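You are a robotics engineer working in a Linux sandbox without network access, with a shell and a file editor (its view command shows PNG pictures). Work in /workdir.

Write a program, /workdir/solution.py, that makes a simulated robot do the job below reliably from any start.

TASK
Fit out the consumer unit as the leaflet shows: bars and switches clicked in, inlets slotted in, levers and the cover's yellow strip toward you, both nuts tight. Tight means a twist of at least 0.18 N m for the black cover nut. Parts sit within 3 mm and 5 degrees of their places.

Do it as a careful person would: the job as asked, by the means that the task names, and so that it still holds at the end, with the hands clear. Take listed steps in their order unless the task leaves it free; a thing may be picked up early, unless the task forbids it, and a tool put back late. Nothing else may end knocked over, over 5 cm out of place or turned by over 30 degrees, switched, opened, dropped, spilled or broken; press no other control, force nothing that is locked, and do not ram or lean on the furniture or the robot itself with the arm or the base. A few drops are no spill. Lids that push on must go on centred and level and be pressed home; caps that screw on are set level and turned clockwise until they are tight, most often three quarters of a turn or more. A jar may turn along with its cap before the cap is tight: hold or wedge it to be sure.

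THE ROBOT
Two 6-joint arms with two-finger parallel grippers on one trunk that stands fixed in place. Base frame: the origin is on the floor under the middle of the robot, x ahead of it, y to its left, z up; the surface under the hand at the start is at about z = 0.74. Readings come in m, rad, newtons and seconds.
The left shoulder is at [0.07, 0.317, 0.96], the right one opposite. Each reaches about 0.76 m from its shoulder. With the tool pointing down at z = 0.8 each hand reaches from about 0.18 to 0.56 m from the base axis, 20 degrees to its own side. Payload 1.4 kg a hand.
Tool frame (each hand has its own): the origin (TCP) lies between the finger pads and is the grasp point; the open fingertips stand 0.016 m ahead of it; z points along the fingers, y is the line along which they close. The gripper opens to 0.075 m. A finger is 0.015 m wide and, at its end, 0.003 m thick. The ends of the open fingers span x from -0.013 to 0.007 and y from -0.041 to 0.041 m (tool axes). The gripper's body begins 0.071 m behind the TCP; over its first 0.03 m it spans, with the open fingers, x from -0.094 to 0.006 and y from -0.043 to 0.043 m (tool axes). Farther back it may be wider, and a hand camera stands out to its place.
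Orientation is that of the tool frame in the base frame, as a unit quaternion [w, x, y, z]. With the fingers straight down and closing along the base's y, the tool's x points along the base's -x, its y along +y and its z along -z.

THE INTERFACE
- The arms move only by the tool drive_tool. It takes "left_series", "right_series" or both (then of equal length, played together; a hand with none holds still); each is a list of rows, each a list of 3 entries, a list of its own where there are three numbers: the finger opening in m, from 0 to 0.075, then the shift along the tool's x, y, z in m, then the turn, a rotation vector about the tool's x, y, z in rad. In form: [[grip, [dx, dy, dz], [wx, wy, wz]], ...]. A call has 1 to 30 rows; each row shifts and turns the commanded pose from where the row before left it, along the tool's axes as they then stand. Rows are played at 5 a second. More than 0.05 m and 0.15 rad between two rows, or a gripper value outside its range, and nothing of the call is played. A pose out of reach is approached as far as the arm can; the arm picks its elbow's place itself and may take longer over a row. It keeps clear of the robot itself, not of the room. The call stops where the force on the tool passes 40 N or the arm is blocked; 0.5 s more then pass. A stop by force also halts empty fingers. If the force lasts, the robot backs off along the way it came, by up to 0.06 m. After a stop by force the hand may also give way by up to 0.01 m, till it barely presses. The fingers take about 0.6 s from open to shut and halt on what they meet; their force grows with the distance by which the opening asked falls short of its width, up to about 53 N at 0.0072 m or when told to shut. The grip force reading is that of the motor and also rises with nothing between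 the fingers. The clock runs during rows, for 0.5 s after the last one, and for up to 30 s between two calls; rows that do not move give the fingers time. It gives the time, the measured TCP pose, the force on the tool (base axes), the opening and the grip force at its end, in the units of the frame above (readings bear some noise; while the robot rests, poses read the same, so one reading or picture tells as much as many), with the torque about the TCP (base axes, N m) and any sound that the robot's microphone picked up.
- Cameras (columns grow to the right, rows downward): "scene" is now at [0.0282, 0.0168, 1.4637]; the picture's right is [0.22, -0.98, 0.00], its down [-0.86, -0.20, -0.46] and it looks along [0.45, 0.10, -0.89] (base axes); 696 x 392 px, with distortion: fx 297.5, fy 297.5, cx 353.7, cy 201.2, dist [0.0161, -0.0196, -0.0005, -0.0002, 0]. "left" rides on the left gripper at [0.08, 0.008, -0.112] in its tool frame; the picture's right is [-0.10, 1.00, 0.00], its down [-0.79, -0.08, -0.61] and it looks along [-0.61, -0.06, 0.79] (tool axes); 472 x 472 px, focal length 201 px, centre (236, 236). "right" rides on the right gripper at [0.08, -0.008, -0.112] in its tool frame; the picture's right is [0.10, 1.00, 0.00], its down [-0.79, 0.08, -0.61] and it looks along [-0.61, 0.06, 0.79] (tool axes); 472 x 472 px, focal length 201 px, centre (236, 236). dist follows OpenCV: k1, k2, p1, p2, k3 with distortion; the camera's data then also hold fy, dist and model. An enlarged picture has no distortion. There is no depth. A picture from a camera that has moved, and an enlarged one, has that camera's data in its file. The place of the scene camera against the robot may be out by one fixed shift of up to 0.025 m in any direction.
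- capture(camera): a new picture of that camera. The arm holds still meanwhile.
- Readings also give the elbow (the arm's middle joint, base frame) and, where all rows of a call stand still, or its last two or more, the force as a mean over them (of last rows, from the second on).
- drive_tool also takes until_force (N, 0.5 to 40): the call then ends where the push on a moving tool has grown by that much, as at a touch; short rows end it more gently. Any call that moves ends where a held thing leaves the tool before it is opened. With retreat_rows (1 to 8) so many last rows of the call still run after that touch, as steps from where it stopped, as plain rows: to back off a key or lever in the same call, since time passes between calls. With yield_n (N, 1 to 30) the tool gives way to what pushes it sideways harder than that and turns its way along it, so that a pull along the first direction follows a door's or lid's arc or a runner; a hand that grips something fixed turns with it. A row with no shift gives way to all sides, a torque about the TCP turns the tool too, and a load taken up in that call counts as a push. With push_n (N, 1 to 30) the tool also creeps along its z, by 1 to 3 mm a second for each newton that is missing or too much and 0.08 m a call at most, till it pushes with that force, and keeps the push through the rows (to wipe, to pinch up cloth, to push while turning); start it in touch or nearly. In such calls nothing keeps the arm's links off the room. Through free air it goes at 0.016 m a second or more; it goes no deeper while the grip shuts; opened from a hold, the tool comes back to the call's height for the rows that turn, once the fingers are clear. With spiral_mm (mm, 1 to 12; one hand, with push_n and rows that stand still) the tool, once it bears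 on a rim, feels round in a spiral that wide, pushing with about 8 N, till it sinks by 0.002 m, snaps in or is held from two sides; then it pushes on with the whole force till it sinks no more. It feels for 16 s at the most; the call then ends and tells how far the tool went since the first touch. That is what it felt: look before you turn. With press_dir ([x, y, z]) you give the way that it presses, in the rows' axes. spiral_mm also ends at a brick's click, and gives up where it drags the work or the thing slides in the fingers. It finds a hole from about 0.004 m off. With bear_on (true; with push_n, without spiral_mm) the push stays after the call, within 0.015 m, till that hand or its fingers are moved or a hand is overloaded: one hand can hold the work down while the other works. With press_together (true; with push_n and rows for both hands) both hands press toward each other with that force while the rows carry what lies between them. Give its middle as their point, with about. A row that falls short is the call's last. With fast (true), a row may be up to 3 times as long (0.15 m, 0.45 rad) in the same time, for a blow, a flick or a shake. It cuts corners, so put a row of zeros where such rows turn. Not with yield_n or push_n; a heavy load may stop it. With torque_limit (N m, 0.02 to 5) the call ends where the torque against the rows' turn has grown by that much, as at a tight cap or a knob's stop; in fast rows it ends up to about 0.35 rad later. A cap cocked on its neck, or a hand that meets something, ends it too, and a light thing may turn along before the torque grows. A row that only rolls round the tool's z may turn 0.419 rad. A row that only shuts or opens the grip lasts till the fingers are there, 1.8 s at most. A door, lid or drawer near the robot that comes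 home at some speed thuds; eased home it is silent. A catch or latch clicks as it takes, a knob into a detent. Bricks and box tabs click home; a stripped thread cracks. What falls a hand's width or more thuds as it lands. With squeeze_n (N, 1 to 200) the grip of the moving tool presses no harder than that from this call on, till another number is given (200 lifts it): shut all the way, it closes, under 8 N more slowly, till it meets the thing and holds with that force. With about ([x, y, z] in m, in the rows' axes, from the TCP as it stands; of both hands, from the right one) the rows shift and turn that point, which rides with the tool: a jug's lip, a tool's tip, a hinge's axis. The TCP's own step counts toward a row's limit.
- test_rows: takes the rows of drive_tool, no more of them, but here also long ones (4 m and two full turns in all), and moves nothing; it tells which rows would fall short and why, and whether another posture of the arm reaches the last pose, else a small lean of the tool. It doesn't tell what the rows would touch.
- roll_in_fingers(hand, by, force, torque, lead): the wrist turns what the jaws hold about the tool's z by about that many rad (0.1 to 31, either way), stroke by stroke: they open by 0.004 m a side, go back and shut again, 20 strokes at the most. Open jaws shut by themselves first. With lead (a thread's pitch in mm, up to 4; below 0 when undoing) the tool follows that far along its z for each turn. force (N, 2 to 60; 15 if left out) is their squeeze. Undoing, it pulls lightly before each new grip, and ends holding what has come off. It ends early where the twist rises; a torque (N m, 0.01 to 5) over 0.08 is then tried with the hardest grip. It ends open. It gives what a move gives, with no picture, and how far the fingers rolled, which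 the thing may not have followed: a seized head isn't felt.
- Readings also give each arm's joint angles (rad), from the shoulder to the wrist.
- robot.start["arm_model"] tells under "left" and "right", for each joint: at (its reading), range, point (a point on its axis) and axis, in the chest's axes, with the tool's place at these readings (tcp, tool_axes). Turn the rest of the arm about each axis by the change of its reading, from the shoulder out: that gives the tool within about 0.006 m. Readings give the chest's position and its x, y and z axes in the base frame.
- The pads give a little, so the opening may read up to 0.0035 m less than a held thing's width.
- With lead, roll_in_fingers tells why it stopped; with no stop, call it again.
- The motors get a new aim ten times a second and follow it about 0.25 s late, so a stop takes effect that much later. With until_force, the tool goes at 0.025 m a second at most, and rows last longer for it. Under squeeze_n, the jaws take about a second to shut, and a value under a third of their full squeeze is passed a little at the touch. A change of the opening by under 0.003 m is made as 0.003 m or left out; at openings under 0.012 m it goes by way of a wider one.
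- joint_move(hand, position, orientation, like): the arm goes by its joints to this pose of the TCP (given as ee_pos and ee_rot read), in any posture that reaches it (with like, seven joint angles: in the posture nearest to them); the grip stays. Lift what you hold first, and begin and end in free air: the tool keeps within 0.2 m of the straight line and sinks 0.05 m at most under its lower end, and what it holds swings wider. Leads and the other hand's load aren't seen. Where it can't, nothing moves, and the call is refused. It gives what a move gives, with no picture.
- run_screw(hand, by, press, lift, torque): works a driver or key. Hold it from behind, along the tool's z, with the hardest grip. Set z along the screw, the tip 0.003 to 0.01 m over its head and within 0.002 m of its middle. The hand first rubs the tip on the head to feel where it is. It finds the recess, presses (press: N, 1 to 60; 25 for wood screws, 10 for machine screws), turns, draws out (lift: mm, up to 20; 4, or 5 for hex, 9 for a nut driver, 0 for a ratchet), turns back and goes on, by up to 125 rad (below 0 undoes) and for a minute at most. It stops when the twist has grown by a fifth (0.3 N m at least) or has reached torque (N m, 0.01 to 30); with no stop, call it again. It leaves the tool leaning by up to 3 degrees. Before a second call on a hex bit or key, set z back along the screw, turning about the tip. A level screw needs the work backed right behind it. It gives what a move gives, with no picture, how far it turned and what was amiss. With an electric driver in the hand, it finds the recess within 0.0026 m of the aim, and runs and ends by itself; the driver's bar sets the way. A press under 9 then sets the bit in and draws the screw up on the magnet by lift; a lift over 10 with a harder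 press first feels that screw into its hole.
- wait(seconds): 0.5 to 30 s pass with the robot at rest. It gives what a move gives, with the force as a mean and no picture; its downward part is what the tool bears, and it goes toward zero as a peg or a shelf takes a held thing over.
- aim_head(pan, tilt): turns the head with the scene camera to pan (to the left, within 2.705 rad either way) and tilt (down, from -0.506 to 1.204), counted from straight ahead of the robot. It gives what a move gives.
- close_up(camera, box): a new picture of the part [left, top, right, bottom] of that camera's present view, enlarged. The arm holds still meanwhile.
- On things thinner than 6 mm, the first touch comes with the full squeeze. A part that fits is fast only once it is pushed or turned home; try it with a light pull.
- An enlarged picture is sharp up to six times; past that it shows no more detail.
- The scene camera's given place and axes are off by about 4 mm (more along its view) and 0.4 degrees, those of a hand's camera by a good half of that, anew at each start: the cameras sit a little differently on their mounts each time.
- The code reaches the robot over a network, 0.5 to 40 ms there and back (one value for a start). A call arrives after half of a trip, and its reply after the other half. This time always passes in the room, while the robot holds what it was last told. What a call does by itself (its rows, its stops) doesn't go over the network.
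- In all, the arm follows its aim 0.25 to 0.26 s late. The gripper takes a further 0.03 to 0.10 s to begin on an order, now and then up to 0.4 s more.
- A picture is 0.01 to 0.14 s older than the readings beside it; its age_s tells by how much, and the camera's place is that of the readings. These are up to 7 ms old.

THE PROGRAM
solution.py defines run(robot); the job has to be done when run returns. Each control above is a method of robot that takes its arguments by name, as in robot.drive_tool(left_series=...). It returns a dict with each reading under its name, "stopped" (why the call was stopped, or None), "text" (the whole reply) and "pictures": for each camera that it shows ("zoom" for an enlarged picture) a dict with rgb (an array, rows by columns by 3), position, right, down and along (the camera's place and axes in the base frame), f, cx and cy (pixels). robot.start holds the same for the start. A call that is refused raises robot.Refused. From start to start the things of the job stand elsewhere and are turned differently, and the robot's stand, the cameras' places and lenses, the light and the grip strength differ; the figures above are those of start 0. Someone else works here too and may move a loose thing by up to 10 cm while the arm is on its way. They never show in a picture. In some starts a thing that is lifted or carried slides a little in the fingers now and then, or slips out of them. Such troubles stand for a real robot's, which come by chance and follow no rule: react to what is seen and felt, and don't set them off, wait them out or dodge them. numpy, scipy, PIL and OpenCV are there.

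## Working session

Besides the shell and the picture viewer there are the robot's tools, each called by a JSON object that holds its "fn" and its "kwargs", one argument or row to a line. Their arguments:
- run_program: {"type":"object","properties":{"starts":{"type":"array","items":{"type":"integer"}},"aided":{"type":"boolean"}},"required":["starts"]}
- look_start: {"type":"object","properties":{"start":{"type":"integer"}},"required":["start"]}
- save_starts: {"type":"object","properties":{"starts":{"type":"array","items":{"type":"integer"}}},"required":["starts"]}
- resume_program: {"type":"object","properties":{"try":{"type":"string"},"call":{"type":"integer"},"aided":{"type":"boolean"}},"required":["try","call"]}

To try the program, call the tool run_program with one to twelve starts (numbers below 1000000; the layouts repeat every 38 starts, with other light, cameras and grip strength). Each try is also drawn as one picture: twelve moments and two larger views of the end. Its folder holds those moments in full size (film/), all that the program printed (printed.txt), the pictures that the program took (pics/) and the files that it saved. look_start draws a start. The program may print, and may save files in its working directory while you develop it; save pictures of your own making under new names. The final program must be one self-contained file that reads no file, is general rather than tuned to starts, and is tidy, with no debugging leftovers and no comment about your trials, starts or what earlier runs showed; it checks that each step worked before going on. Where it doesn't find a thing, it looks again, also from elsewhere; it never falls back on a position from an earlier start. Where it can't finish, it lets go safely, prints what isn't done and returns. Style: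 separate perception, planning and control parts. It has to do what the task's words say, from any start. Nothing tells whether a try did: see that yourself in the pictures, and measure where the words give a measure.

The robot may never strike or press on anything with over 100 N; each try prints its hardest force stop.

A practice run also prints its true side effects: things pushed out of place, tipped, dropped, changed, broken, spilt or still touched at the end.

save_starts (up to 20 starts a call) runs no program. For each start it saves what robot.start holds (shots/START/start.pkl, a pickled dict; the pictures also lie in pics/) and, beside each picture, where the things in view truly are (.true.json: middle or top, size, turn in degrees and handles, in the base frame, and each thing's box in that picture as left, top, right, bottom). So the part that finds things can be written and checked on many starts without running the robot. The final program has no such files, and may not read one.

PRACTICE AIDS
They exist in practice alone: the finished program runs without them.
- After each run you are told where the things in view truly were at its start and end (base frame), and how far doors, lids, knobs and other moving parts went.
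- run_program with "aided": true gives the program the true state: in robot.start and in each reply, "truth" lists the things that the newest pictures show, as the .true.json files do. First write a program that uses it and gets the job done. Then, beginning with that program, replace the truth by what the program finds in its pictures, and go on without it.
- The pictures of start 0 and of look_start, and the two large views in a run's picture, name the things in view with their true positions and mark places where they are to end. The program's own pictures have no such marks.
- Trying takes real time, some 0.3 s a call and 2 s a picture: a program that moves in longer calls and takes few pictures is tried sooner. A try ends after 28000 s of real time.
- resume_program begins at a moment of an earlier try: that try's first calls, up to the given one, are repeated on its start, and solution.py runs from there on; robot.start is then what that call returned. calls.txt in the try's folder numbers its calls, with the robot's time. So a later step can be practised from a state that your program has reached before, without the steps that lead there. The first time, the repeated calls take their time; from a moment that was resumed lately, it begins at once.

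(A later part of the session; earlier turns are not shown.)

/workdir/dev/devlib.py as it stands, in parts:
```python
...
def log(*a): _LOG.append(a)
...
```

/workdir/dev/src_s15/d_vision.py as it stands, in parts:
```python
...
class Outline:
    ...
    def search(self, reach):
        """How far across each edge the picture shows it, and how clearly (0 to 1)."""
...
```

View /tmp/m.png

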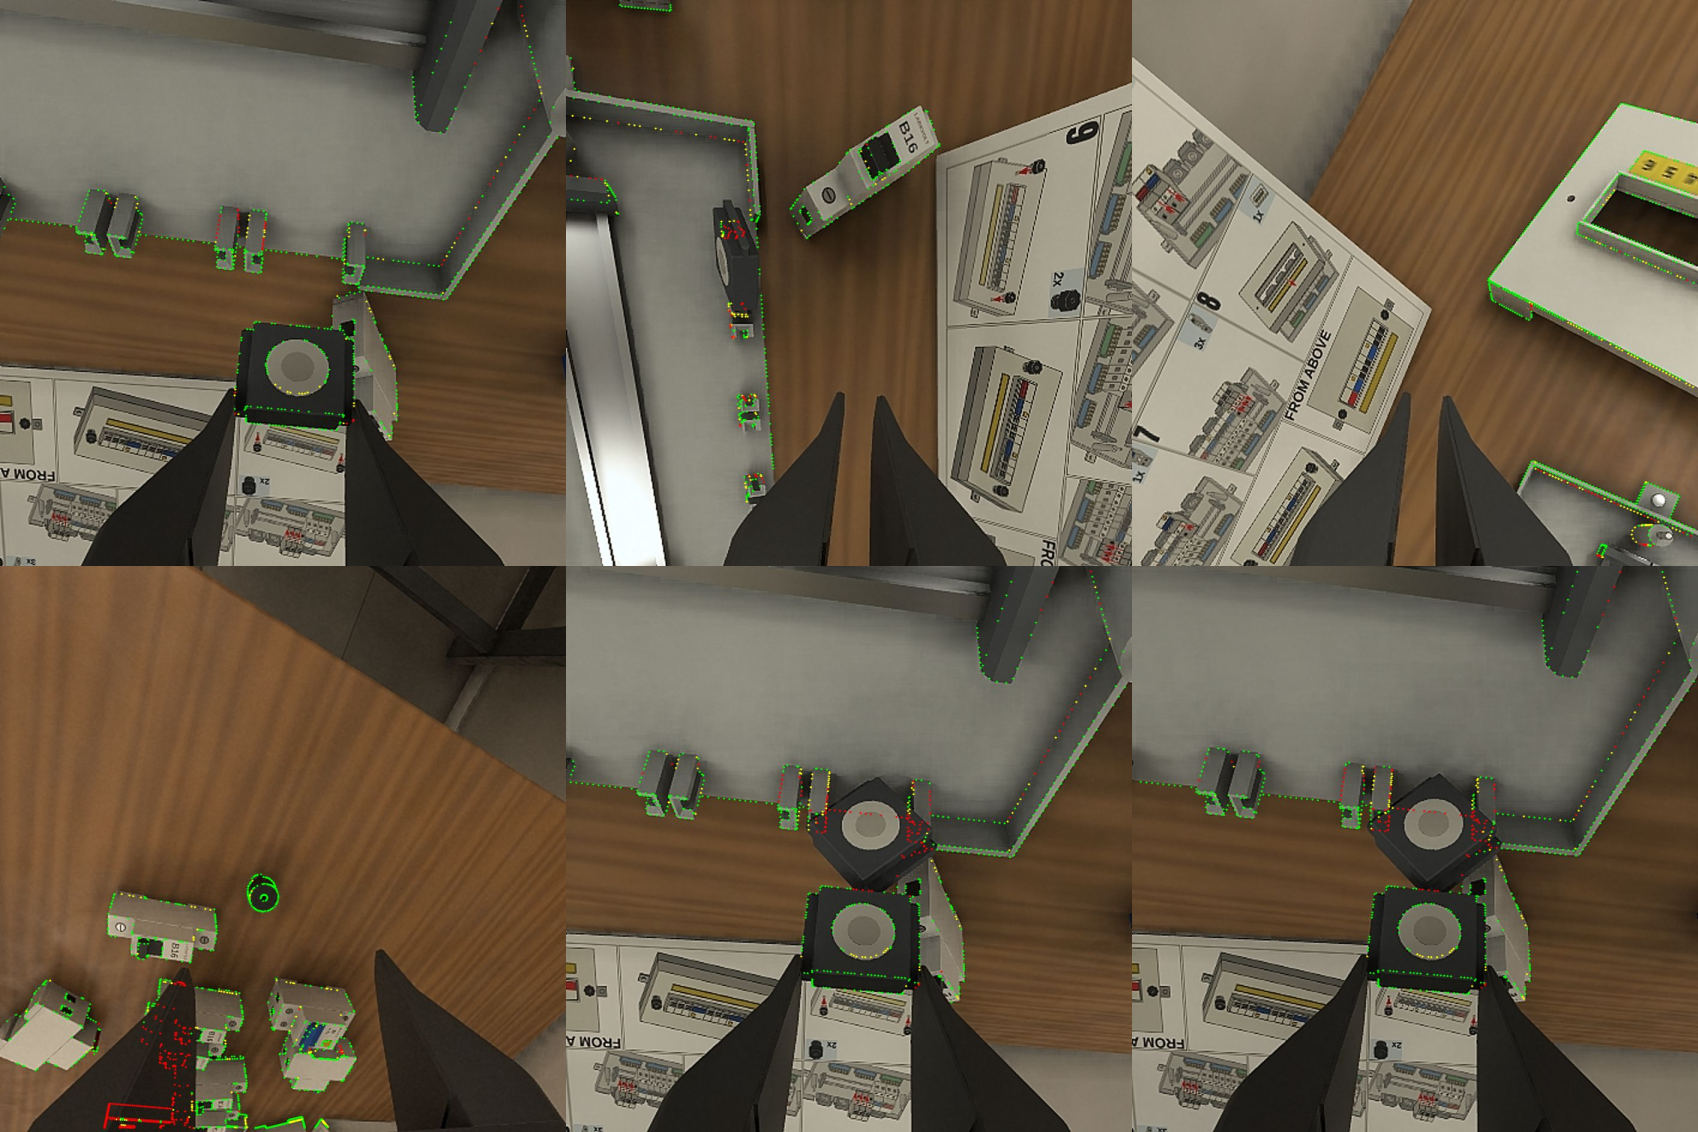

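```bash
cd /workdir/runs; cat > ../dev/an35.py <<'E'
import glob,re,collections
n=0;runs=set()
for f in sorted(glob.glob('/workdir/runs/0[2-5]*/log.txt')):
    L=open(f).read().split('\n'); n+=any('cover (part' in l or 'nut' in l for l in L)
    for k,l in enumerate(L):
        if '!!' in l and 'left the tool' in l:
            j=k
            while j>0 and not re.search(r' call \d+',L[j]): j-=1
            ph=[x.split()[1] for x in L[j+1:k] if len(x.split())>1]
            if 'twist' in ph or 'stroke' in ph: continue
            t=ph[::-1].index('at') if 'at' in ph else len(ph)
            runs.add(f)
            print(f.split('/')[-2],re.sub(r'\[.*?\]|call \d+|skew.*','',L[j][5:]),'|',' '.join(ph[len(ph)-t:])[:60],'|',re.search(r'row \d+',l).group())
print(n,len(runs))
E
python3 ../dev/an35.py | sed 's/  */ /g'
```

```text
034_start28 breaker (part 10) breaker right 2.18 final tilt 35 44.20 | look hold | row 5
034_start28 breaker (part 12) breaker left 2.73 tilt 10 44.20 | | row 6
034_start28 cover (part 17) cover right 1.95 final tilt 35 52.80 | | row 6
034_start37 neutral bar (part 2) neutral bar right 3.13 tilt 50 60.00 | look hold | row 22
036_start2 main switch (part 8) breaker left 1.03 set down tilt 0 44.20 | | row 6
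037_start29 leakage switch (part 9) leakage switch left 4.25 set down tilt 35 44.00 | | row 9
037_start78 neutral bar (part 2) neutral bar left 3.42 set down tilt 45 60.00 | | row 5
037_start94 neutral bar (part 3) neutral bar left 4.06 set down tilt 15 60.00 | | row 6
039_start22 earth bar (part 1) breaker left 1.02 set down tilt 0 44.20 | | row 6
039_start31 breaker (part 12) breaker left 3.39 set down tilt 10 44.20 | | row 7
039_start31 leakage switch (part 13) leakage switch left 3.19 set down tilt 40 44.20 | | row 6
039_start36 neutral bar (part 3) neutral bar left 3.69 set down tilt 5 60.00 | | row 8
039_start36 main switch (part 8) breaker left 1.03 set down tilt 5 44.20 | refit look hold | row 11
040_start170 breaker (part 10) breaker right 3.60 final tilt 35 44.20 | | row 6
040_start170 breaker (part 12) breaker right 3.21 final tilt 15 44.20 | | row 8
040_start170 breaker (part 16) breaker right 3.16 final tilt 20 44.20 | look hold | row 7
040_start60 breaker (part 12) breaker left 1.46 final tilt 15 44.20 | | row 7
040_start84 main switch (part 8) main switch left 5.25 set down tilt 55 44.00 | | row 9
040_start84 leakage switch (part 9) leakage switch left 4.32 set down tilt 55 44.00 | | row 7
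040_start91 breaker (part 12) breaker left 2.66 set down tilt 10 44.20 | | row 5
041_start112 leakage switch (part 9) leakage switch right 1.22 final tilt 15 44.20 | look hold | row 5
041_start44 earth bar (part 1) breaker left 1.02 set down tilt 0 44.20 | | row 8
041_start51 main switch (part 8) main switch left 1.13 final tilt 10 44.20 | | row 7
041_start51 leakage switch (part 9) leakage switch left 3.52 set down tilt 0 44.20 | look hold | row 24
041_start51 leakage switch (part 13) leakage switch left 3.15 set down tilt 25 44.20 | | row 8
041_start51 leakage switch (part 13) leakage switch left 3.23 set down tilt 30 44.20 | | row 7
044_start70 breaker (part 10) breaker right 1.57 final tilt 20 44.20 | | row 6
044_start70 breaker (part 10) breaker left 2.67 set down tilt 10 44.20 | | row 5
044_start70 breaker (part 12) breaker right 1.55 final tilt 20 44.20 | | row 5
044_start70 breaker (part 14) breaker right 1.38 final tilt 5 44.20 | | row 7
044_start77 main switch (part 8) main switch left 3.50 set down tilt 10 44.20 | look hold | row 10
044_start77 breaker (part 15) breaker left 2.80 set down tilt 25 44.20 | | row 7
045_start81 breaker (part 15) breaker right 1.17 final tilt 0 44.20 | | row 7
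045_start81 breaker (part 15) breaker right 1.24 final tilt 0 44.20 | | row 7
045_start87 leakage switch (part 9) leakage switch right 3.05 set down tilt 20 44.20 | | row 9
045_start92 leakage switch (part 9) leakage switch left 1.09 final tilt 5 44.20 | look hold | row 5
049_start81 breaker (part 16) breaker left 2.67 set down tilt 50 44.20 | | row 7
050_start109 breaker (part 11) breaker left 3.13 final tilt 30 44.20 | | row 6
050_start111 earth bar (part 1) earth bar left 2.96 set down tilt 50 60.00 | | row 9
050_start111 neutral bar (part 3) neutral bar right 2.77 set down tilt 50 60.00 | | row 6
050_start124 leakage switch (part 13) breaker left 1.20 set down tilt 25 17.70 | | row 8
050_start124 breaker (part 14) breaker right 1.42 final tilt 5 44.20 | | row 7
050_start124 breaker (part 16) breaker left 2.51 set down tilt 30 17.70 | | row 9
050_start143 breaker (part 15) breaker right 1.15 final tilt 0 44.20 | | row 6
057_start133 inlet (part 4) inlet right 1.99 final tilt 35 44.00 | look hold look | row 7
057_start135 breaker (part 12) breaker right 1.63 final tilt 20 44.20 | | row 7
057_start135 breaker (part 12) breaker left 2.80 set down tilt 25 44.20 | | row 7
97 28
```

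```bash
cd /workdir/dev; sed -n 14,75p src/h_plan.py; sed -n '/^    def stops/,/^    def _strain/p;/Poses in which the thing could be set down/,+7p' src/h_plan.py; sed -n '/def first_move/,/def poke/p' src/h_plan.py; sed -n '/^def resting/,$p' src/c_models.py
```

```text
def pinches(kind):
    """Where a thing can be held: closing axis, width, points (mm), cost to carry and to mount it so."""
    never = np.inf
    if kind in SWITCHES:
        width, aside = (17.7, 2.5) if kind == "breaker" else (35.7, 7)
        return [(EY, 44.2, [(0, 0, 56)], 0, 0), (EY, 44.2, [(0, 0, 59)], 0.05, 0.05),
                (EY, 44.2, mirrored((aside, 0, 59)), 0.1, 0.1), (EY, 44.2, [(aside + 2.5, 0, 59)], 0.15, 0.15),
                (EY, 44.2, [(aside + 2.5, 0, 62)], 0.25, 0.25), (EY, 44.2, mirrored((width / 2 - 2, 0, 59)), 0.7, never),
                (EX, width, [(0, 0, 48)], 0.1, never), (EX, width, mirrored((0, 28, 35)), 0.4, never),
                (EZ, 44, mirrored((aside, 36, 22)), 0.5, never)]
    if kind in BARS:
        return [(EY, 13, [(0, 0, 12)], 0, 0), (EY, 13, [(0, 0, 14.5)], 0.1, 0.1),
                (EX, 60, mirrored((0, 3.5, 11)), 0.05, never), (EX, 60, mirrored((0, 4.5, 14)), 0.15, never),
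                (EX, 60, mirrored((0, 6, 14)), 0.3, never), (EX, 60, [(0, 0, 16.5)], 0.3, 0.8),
                (EZ, 26, mirrored((0, 3.5, 13)), 0.2, never), (EZ, 26, mirrored((14, 6, 13)), 0.4, never)]
    if kind == "inlet":
        return [(EY, 14.8, [(0, 0, 22)], 0, 0), (EY, 14.8, [(0, 0, 29)], 0.1, 0.1),
                (EX, 44, [(0, 0, 24)], 0.2, never), (EX, 44, [(0, 0, 35), (0, 0, 37.5)], 0.35, 0.1),
                (EX, 44, mirrored((0, 2.5, 24), (0, 5, 26)), 0.3, never), (EZ, 36, mirrored((0, 2.5, 18)), 0.2, never)]
    if kind == "nut":
        return [(EX, 24, [(0, 0, 21)], 0, 0), (EX, 24, mirrored((0, 0, 15), (0, 2.5, 23)), 0.3, never)]
    return [(EY, 52.8, mirrored((x, 0, z)), cost + x / 70, cost + x / 70)
            for x in (0, 20, 40, 70) for z, cost in ((43, 0), (45.5, 0.2), (47, 0.4))]


def pulls(kind):
    """Pinches at the very edge of a lying bar or switch, good enough to drag it: at its foot, an end or its top."""
    if kind in BARS:
        sites = ((EX, 60, (0, 7, -2)), (EX, 56, (0, 7, 25)), (EZ, 25, (27, 7, 12.5)))
        return [(axis, width, mirrored(point), 0.5, np.inf) for axis, width, point in sites]
    sites = ((EY, 23.2, 29.4, -5, 0.2), (EZ, 44, 39, 22, 0), (EY, 44.2, 0, 64, 0))
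    return [(axis, width, mirrored((SHAPES[kind].high[0] / MM - depth, y, z)), cost + 2 / depth, np.inf)
            for axis, width, y, z, cost in sites for depth in (3, 9)]


class Grasps:
    """All grasps of one kind of thing, as arrays over (pinch and side, tilt)."""

    def __init__(self, kind, places=pinches, step=5):
        poses, rest, tilts = [], [], np.arange(0, 360, step) * DEG
        for axis, width, points, carry, mount in places(kind):
            for point, side in itertools.product(points, SIDES):
                across = np.roll(axis, 1)
                R = rot(tilts[:, None] * axis) @ np.column_stack([np.cross(side * axis, across), side * axis, across])
                poses.append(pose(np.array(point) * MM - R @ PAD, R))
                rest.append((width * MM, carry, mount))
        self.T, self.shape = np.array(poses), SHAPES[kind]
        self.width, carry, self.mount_cost = np.repeat(np.array(rest).T[..., None], len(tilts), 2)
        self.cost = np.where(self.fit_round(self.T, opening_for(self.width)), carry, np.inf)
        if kind in SWITCHES and kind != "main switch":  # the fingers should not rub the nose of the neighbour on the left
            x, _, z = np.moveaxis(apply_each(self.T, FINGER_OUTLINE), -1, 0)
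            beyond = np.where(z < 66 * MM, -x - SHAPES[kind].high[0], -MM).max(-1) / MM
            self.mount_cost = self.mount_cost + 0.15 * (beyond + 1) + 0.6 * np.maximum(beyond - 4, 0)

    def fit_round(self, tools, opening):
        """Whether the open gripper keeps clear of the thing, at these poses in the thing's frame."""
        return (self.shape.distance(gripper_points(tools, opening), 0.04) - GRIPPER[:, 3]).min(-1) > 1.4 * MM


grasps_of = functools.cache(Grasps)
        """Poses in which the thing could be set down on the way: as it rests now, or upright."""
        up = np.round(body.T[2, :3])
        ups = [EZ] if up[2] > 0 else [EZ, up] if up[2] == 0 and body.kind != "nut" else [EZ, FALLEN_UPS["nut"][1]]
        return [resting(body.kind, up, x, y, yaw) for x, y, _ in self.free_spots(body, waiting)
                for up in ups for yaw in np.arange(0, 360, 20) * DEG]

    def _strain(self, hand, tools):
        """What it costs an arm to take these poses; infinite where it cannot."""
    def first_move(self, body, place=None, keep=(), grasp=None):
        """The first move toward a place in the unit, or else out of the way; `keep` maps things to their waiting moves."""
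        grasps, others, stages = grasps_of(body.kind), self.world.others(body), self._stages(body, place, keep)
        role, costs = np.array([stage.role for stage in stages]), self._reach_costs(grasps, stages)
        costs[role == "goal"] += grasps.mount_cost + self._slant_costs(body.kind, grasps)
        self._shun(costs, grasps, stages)
        if grasp:
            costs[role == "start"] = np.inf
            costs[(0,) + grasp] = 0
        checked = np.zeros(len(stages), bool)
        checked[0] = bool(grasp)
        while True:
            cost, chain, (h, pinch, tilt) = self._cheapest(costs, role, "station" if place is None else "goal")
            if not np.isfinite(cost):
                return None
            if checked[chain].all():
                break
            for node in set(chain) - set(np.flatnonzero(checked)):
                stage = stages[node]
                prices = self._prices(others, others if stage.role == "station" else keep)
                self._add_clutter(costs[node], grasps, stage, others, prices)
                if stage.role == "station" and not self.world.has_room(body, stage.T):
                    costs[node] = np.inf
                checked[node] = True
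        source, target = stages[chain[0]], stages[chain[1]]
        pick, width = skewed(source.T @ grasps.T[pinch, tilt], source.skew), grasps.width[pinch, tilt]
        aim = "mount" if target.role == "goal" else "set down"
        leans = {0: 0} if aim == "mount" else self.LEANS
        lean = min(leans, key=lambda k: costs[chain[1], h, pinch].take(tilt + k, mode="wrap") + leans[k])
        holds = grasps.T[pinch].take([[tilt], [tilt + lean]], 0, mode="wrap")
        gaps = [self._grasp_slack(HANDS[h], stage, hold, width[None], others)[0] for stage, hold in zip((source, target), holds)]
        blockers = list(itertools.compress(others, np.min(gaps, 0) < MM))
        return Move(cost, aim, (h, pinch, tilt), HANDS[h], width, source.skew, source.T, pick,
                    target.T @ holds[1, 0], target.T, blockers)

    def poke(self, point):
def resting(kind, up, x=0.0, y=0.0, yaw=0.0):
    """The pose of a thing that rests on the table with this axis up and its middle over x, y."""
    shape = SHAPES[kind]
    R = rot(yaw * EZ) @ Rotation.align_vectors([EZ], [up])[0].as_matrix()
    middle = R @ shape.middle
    return pose((x - middle[0], y - middle[1], TABLE_Z - (shape.corners @ R[2]).min()), R)
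```

```bash
cd /workdir/dev; ls; wc -l src/*; ls /workdir/runs | tail -12
```

```text
_e.py
an10.py
an11.py
an12.py
an13.py
an14.py
an15.py
an16.py
an17.py
an18.py
an19.py
an20.py
an21.py
an22.py
an23.py
an24.py
an25.py
an26.py
an27.py
an28.py
an29.py
an30.py
an31.py
an32.py
an33.py
an34.py
an35.py
an4.py
an5.py
an6.py
an7.py
an8.py
an9.py
build.sh
cal1.py
cal2.py
cal3.py
cal4.py
cal5.py
devlib.py
ed.py
exp1.py
exp10.py
exp11.py
exp12.py
exp13.py
exp2.py
exp20.py
exp21.py
exp22.py
exp23.py
exp3.py
exp4.py
exp5.py
exp6.py
exp7.py
exp8.py
exp9.py
explib.py
f1.py
far.py
final.py
final_v1.py
final_v2.py
fitmodel.py
fm1.py
fm2.py
fm3.py
fm4.py
lg.sh
mkworlds.py
mont.py
mv.sh
nt.sh
off.py
open_unit.py
p1.py
p2.py
p3.py
p4.py
par.json
part.sh
pmodels.py
res.sh
sc1.py
sc2.py
sm.py
src
src_s10
src_s11
src_s12
src_s13
src_s14
src_s15
src_s6
src_s7
src_s8
src_s9
t1.py
t10.py
t11.py
t12.py
t2.py
t3.py
t4.py
t5.py
t6.py
t7.py
t8.py
t9.py
truth.py
util.py
v1.py
v2.py
why.py
why2.py
   192 src/a_geom.py
   112 src/b_shapes.py
   120 src/c_models.py
   279 src/d_vision.py
   318 src/e_detect.py
   136 src/f_track.py
   104 src/g_world.py
   524 src/h_plan.py
   293 src/i_arm.py
   601 src/j_job.py
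  2679 total
056_start129
056_start130
056_start131
056_start133
057_start133
057_start134
057_start135
057_start136
057_start137
057_start138
057_start139
057_start140
```

```bash
cd /workdir/dev; grep -n "^class \|^def \|    def " src/*.py | awk -F: '{print $1":"$2": "$3}' | sed 's/src\///' | cut -c1-110 | head -330
```

```text
a_geom.py:29: def unit(v)
a_geom.py:34: def rot(vector)
a_geom.py:38: def rotvec(matrix)
a_geom.py:42: def pose(position=(0, 0, 0), rotation=np.eye(3))
a_geom.py:49: def inv(T)
a_geom.py:54: def apply(T, points)
a_geom.py:58: def apply_each(poses, points)
a_geom.py:62: def shifted(T, shift)
a_geom.py:67: def raised(T, height)
a_geom.py:71: def turned(T, vector, about=None)
a_geom.py:78: def between(A, B, fractions)
a_geom.py:85: def gap(A, B)
a_geom.py:91: def lever(offset)
a_geom.py:96: def wrap(angle)
a_geom.py:100: class Kinematics
a_geom.py:114:     def __init__(self, hand, arm_model, chest)
a_geom.py:122:     def from_reading(self, reading)
a_geom.py:125:     def chain(self, q)
a_geom.py:141:     def forward(self, q)
a_geom.py:144:     def bend(self, q)
a_geom.py:148:     def jacobian(self, q)
a_geom.py:153:     def weight_torques(self, q)
a_geom.py:161:     def give(self, q, point)
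a_geom.py:166:     def room(self, q, offsets)
a_geom.py:170:     def inverse(self, T, offsets)
b_shapes.py:12: class Solid
b_shapes.py:15:     def __init__(self, rings, colour, smooth=False, sharp=True)
b_shapes.py:20:     def moved(self, shift=(0, 0, 0), turn=(0, 0, 0))
b_shapes.py:23:     def faces_and_edges(self)
b_shapes.py:39: def rect(x, y, z)
b_shapes.py:45: def box(x, y, z, colour, sharp=True)
b_shapes.py:49: def cylinder(x, y, radius, z, colour, sharp=True, sides=14)
b_shapes.py:56: class Shape
b_shapes.py:60:     def __init__(self, solids, spacing=1.5 * MM)
b_shapes.py:86:     def distance(self, points, far)
b_shapes.py:88:         def from_box(p, low, high)
b_shapes.py:98: class Body
b_shapes.py:101:     def __init__(self, kind, T)
b_shapes.py:107:     def shape(self)
b_shapes.py:111:     def middle(self)
c_models.py:15: def switch_shape(modules, colour)
c_models.py:31: def bar_shape(colour)
c_models.py:39: def inlet_shape()
c_models.py:44: def nut_shape()
c_models.py:49: def cover_shape()
c_models.py:61: def pocket(x, y, half_x, half_y, cheek, top, wall, lead)
c_models.py:75: def unit_shape()
c_models.py:92: def finger_shape(side)
c_models.py:115: def resting(kind, up, x=0.0, y=0.0, yaw=0.0)
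d_vision.py:14: def classify(colours)
d_vision.py:21: def colour_table(rgb)
d_vision.py:32: class Picture
d_vision.py:35:     def __init__(self, data, table, T=None)
d_vision.py:43:     def image(self)
d_vision.py:47:     def classes(self)
d_vision.py:50:     def classes_at(self, pixels)
d_vision.py:54:     def grid(self, points, count)
d_vision.py:61:     def pixels(self, local)
d_vision.py:64:     def project(self, points)
d_vision.py:67:     def rays(self, pixels)
d_vision.py:71:     def on_level(self, pixels, z)
d_vision.py:75:     def holds(self, pixels, border=0)
d_vision.py:79: def camera_pose(data)
d_vision.py:84: def sample(image, pixels)
d_vision.py:90: class Scenery
d_vision.py:93:     def __init__(self, picture, bodies)
d_vision.py:114:     def cast(self, pixels)
d_vision.py:133: class Outline
d_vision.py:137:     def __init__(self, picture, bodies, others=(), most=250)
d_vision.py:154:     def _facing(self, body, most)
d_vision.py:162:     def keep(self, mask)
d_vision.py:167:     def update(self)
d_vision.py:176:     def leverage(self)
d_vision.py:183:     def search(self, reach)
d_vision.py:204: class Freedom
d_vision.py:207:     def __init__(self, members, pivot, shift=0, turn=0, axes=np.eye(3), basis=None)
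d_vision.py:213:     def move(self, amount)
d_vision.py:221:     def share(self, outline)
d_vision.py:227: def sliding(body, shift, turn)
d_vision.py:232: def gripped(body, tool, picture)
d_vision.py:239: class Fit
d_vision.py:243:     def __init__(self, pictures, bodies, freedoms, others=(), reaches=(10, 5, 3), most=250)
d_vision.py:254:     def _step(self, reach)
d_vision.py:276:     def support(self, *bodies)
e_detect.py:14: def stitched(tiles)
e_detect.py:29: def coloured_like(picture, body, others, count=900)
e_detect.py:43: def interfere(a, b)
e_detect.py:53: def near(body, others, margin=0.02)
e_detect.py:58: def refit(picture, body, others, starts, freedom, turn_price=0)
e_detect.py:72: def refit_resting(picture, body, others)
e_detect.py:78: def refit_held(picture, body, others, tool)
e_detect.py:87: def refit_tumbled(picture, body, others)
e_detect.py:95: def both_ways(T)
e_detect.py:99: def lever_contrast(picture, body, others)
e_detect.py:110: def read_side(picture, body, others)
e_detect.py:121: def side_as_due(picture, body, others)
e_detect.py:128: def sort_wide_switches(bodies)
e_detect.py:135: class Finder
e_detect.py:140:     def __init__(self, picture, low=(0.05, -0.9), high=(1.25, 0.9))
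e_detect.py:154:     def _direction(self, angle)
e_detect.py:157:     def _table_outline(self)
e_detect.py:163:     def _marks(self, stride)
e_detect.py:173:     def _top_view(kind, up)
e_detect.py:196:     def guesses(self, kind, up, taken, count)
e_detect.py:211:         def cells(xy)
e_detect.py:233:     def find(self, kinds, known, thorough=False)
e_detect.py:256:     def _beside(body, distance)
e_detect.py:260:     def polished(self, guess, known)
e_detect.py:268:     def _worth(self, body, known, least)
e_detect.py:276:     def find_large(self, kind, known)
e_detect.py:288: def find_trunk(picture)
e_detect.py:292:     def edge(points, outward)
e_detect.py:302: def survey(picture, kinds)
e_detect.py:304:     def settle(bodies, spread, reaches)
f_track.py:8: class ArmModel
f_track.py:24:     def __init__(self, kinematics)
f_track.py:28:     def _motion(self, *parts)
f_track.py:32:     def _stretch_shares(self, q)
f_track.py:35:     def _stretch(self, q)
f_track.py:40:     def _joint_errors(self, q, play)
f_track.py:46:     def tool(self, q, play=0.0)
f_track.py:50:     def rough_chain(self, q)
f_track.py:56:     def rough_joints(self, T)
f_track.py:61:     def reach(self, T)
f_track.py:71:     def joints(self, T, play=0.0)
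f_track.py:77:     def moved(self, change)
f_track.py:84:     def _effect(self, q, play)
f_track.py:92:     def _widened(self, slip)
f_track.py:98:     def doubt(self, q, play=0.0, slip=0)
f_track.py:103:     def shift_doubts(self, postures)
f_track.py:106:     def learn(self, q, play, T, left, slip=0)
f_track.py:117: def align_roughly(picture, freedom, world, carried)
g_world.py:3: class World
g_world.py:6:     def __init__(self, outline, bodies, trunk, kinds)
g_world.py:13:     def of_kind(self, kind)
g_world.py:17:     def unit(self)
g_world.py:20:     def loose(self, kind=None)
g_world.py:23:     def others(self, body)
g_world.py:26:     def part_for(self, step)
g_world.py:31:     def missing(self, held=())
g_world.py:35:     def lose(self, body)
g_world.py:39:     def miss(self, body)
g_world.py:44:     def missed_in_vain(self, body)
g_world.py:48:     def notice_gaps(self, picture, occluders)
g_world.py:63:     def review(self, picture)
g_world.py:72:     def spots_in_view(self, picture, spots)
g_world.py:76:     def hiding_places(self, scene)
g_world.py:89:     def inside_table(self, points)
g_world.py:93:     def way_out(self, body)
g_world.py:99:     def has_room(self, body, T)
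h_plan.py:12: def mirrored(*points)
h_plan.py:16: def pinches(kind)
h_plan.py:41: def pulls(kind)
h_plan.py:51: class Grasps
h_plan.py:54:     def __init__(self, kind, places=pinches, step=5)
h_plan.py:70:     def fit_round(self, tools, opening)
h_plan.py:78: def gripper_spheres()
h_plan.py:97: def gripper_points(T, opening)
h_plan.py:102: def hand_points(kinematics, T, opening)
h_plan.py:108: def arm_spheres(model, q, opening)
h_plan.py:117: def room_to_itself(kinematics, q, opening, load=np.zeros((0, 3)))
h_plan.py:128: def slack(centres, radii, bodies, far=0.03)
h_plan.py:143: def same_poses(kind, T)
h_plan.py:149: def skewed(tools, angle)
h_plan.py:155: def opening_for(width, skew=0)
h_plan.py:164: class Planner
h_plan.py:171:     def __init__(self, world, models)
h_plan.py:175:     def free_spots(self, body, waiting=(), count=6)
h_plan.py:199:     def _stations(self, body, waiting)
h_plan.py:206:     def _strain(self, hand, tools)
h_plan.py:214:     def _reach_costs(self, grasps, stages)
h_plan.py:233:     def _slack(self, hand, tools, opening, bodies)
h_plan.py:242:     def _grasp_slack(self, hand, stage, grasps, widths, bodies)
h_plan.py:250:     def _add_clutter(self, costs, grasps, stage, bodies, prices)
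h_plan.py:259:     def _starts(body)
h_plan.py:266:     def _goals(kind, place)
h_plan.py:283:     def _slant_costs(kind, grasps)
h_plan.py:289:     def _stages(self, body, place, keep)
h_plan.py:294:     def _prices(self, bodies, keep)
h_plan.py:298:     def _shun(self, costs, grasps, stages)
h_plan.py:306:     def next_move(self, body, place=None, keep=())
h_plan.py:311:     def _pick_costs(self, body, grasps, others, keep=())
h_plan.py:319:     def hemmed_in(self, part, place)
h_plan.py:324:         def cost(body, others)
h_plan.py:330:     def drag(self, body, keep)
h_plan.py:354:     def first_move(self, body, place=None, keep=(), grasp=None)
h_plan.py:389:     def poke(self, point)
h_plan.py:403:     def stroke(self, nut)
h_plan.py:417:     def _cheapest(self, costs, role, aim)
h_plan.py:435: class Router
h_plan.py:442:     def __init__(self, world, model, opening, load)
h_plan.py:448:     def _spheres(self, q)
h_plan.py:453:     def _lifted(self, q, height)
h_plan.py:463:     def _lack(self, centres, radii, need)
h_plan.py:471:     def _judge(self, corners)
h_plan.py:483:     def _low_way(self, start, goal)
h_plan.py:494:     def way(self, start, goal)
h_plan.py:514:     def viewpoints(self, mount, points, bounds, count=240)
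i_arm.py:8: class Trouble(Exception)
i_arm.py:12: class Lag
i_arm.py:21:     def __init__(self, kinematics)
i_arm.py:26:     def _terms(self, q, lead, centre)
i_arm.py:31:     def predict(self, q, lead, centre)
i_arm.py:34:     def learn(self, q, lead, centre, lag, sliding_joints)
i_arm.py:43:     def restart(self, which, value, spread)
i_arm.py:49: class Arm
i_arm.py:54:     def __init__(self, robot, hand)
i_arm.py:66:     def note(self, reply)
i_arm.py:79:     def pose(self)
i_arm.py:83:     def held_pose(self)
i_arm.py:86:     def take(self, body)
i_arm.py:93:     def jump(self, q)
i_arm.py:102:     def lose_command(self)
i_arm.py:107:     def send(self, commands, **options)
i_arm.py:126:     def follow(self, way, speed=1.0, touching=False, **options)
i_arm.py:154:     def _with_run_up(self, rows)
i_arm.py:162:     def joints_for(self, T)
i_arm.py:168:     def move(self, *poses, speed=0.3, **options)
i_arm.py:176:     def twist(self, poses, torque)
i_arm.py:186:     def push(self, force, point=PAD)
i_arm.py:190:     def set_grip(self, opening, **options)
i_arm.py:196:     def fingers(self)
i_arm.py:200:     def picture(self, wide=False)
i_arm.py:210:     def find_own_fingers(self)
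i_arm.py:218:     def look(self, world, target=None, wide=False)
i_arm.py:255:     def choose_hold(self, holds)
i_arm.py:261:     def _follow_held(self, fit, others)
i_arm.py:275: class Head
i_arm.py:278:     def __init__(self, robot, pan)
i_arm.py:285:     def picture(self, across=4, down=3)
j_job.py:10: def leaflet_steps()
j_job.py:25: class Job
j_job.py:30:     def __init__(self, robot)
j_job.py:36:     def begin(self)
j_job.py:59:     def posture(arm, left_angles)
j_job.py:62:     def use(self, hand)
j_job.py:69:     def get_to_know(self, hand)
j_job.py:91:     def router(self, arm)
j_job.py:95:     def travel(self, q)
j_job.py:105:     def look(self, target=None)
j_job.py:108:     def missing(self)
j_job.py:111:     def find_in(self, finder, occluders=())
j_job.py:117:     def search_with_hands(self, scene, views=8)
j_job.py:139:     def take_stock(self)
j_job.py:147:     def shun(self, tool)
j_job.py:151:     def look_around(self, target=None)
j_job.py:163:     def carry(self, *poses, **options)
j_job.py:167:     def off(self, T)
j_job.py:171:     def identify(self, body, fit)
j_job.py:190:     def close_on(self, body, move)
j_job.py:215:     def drag(self, body, move)
j_job.py:228:     def lift(self, body, move, due)
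j_job.py:249:     def let_go(self, room=FINGER_GAP)
j_job.py:257:     def set_down(self, move)
j_job.py:275:     def hover(self, T, tolerance)
j_job.py:285:     def mount(self, step, move)
j_job.py:306:     def count_as_loose(self, body)
j_job.py:315:     def snaps(self)
j_job.py:318:     def close_latches(self, part)
j_job.py:322:         def lacking()
j_job.py:334:     def press_home(self, body)
j_job.py:349:     def proud(self, seat)
j_job.py:354:     def sits(self, body, seat)
j_job.py:368:     def insert(self, step, seat)
j_job.py:383:     def lower_into_mouth(self, step, T)
j_job.py:396:     def click_in(self, seat, snaps_before)
j_job.py:407:     def slide_in(self, step, seat)
j_job.py:418:     def rock_in(self, T)
j_job.py:420:         def way(side)
j_job.py:424:         def ease(poses)
j_job.py:432:     def press_until_snap(self, snaps_before, point)
j_job.py:446:     def tighten(self, nut)
j_job.py:470:     def nut_height(self, nut)
j_job.py:476:     def turn_once(self, nut, stroke)
j_job.py:491:     def choose(self, step)
j_job.py:510:     def back_off(self)
j_job.py:521:     def empty_hands(self)
j_job.py:530:     def recover(self)
j_job.py:538:     def fetch(self, step)
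j_job.py:552:     def advance(self, step)
j_job.py:564:     def do(self, step)
j_job.py:581:     def finish(self)
j_job.py:592: def run(robot)
```

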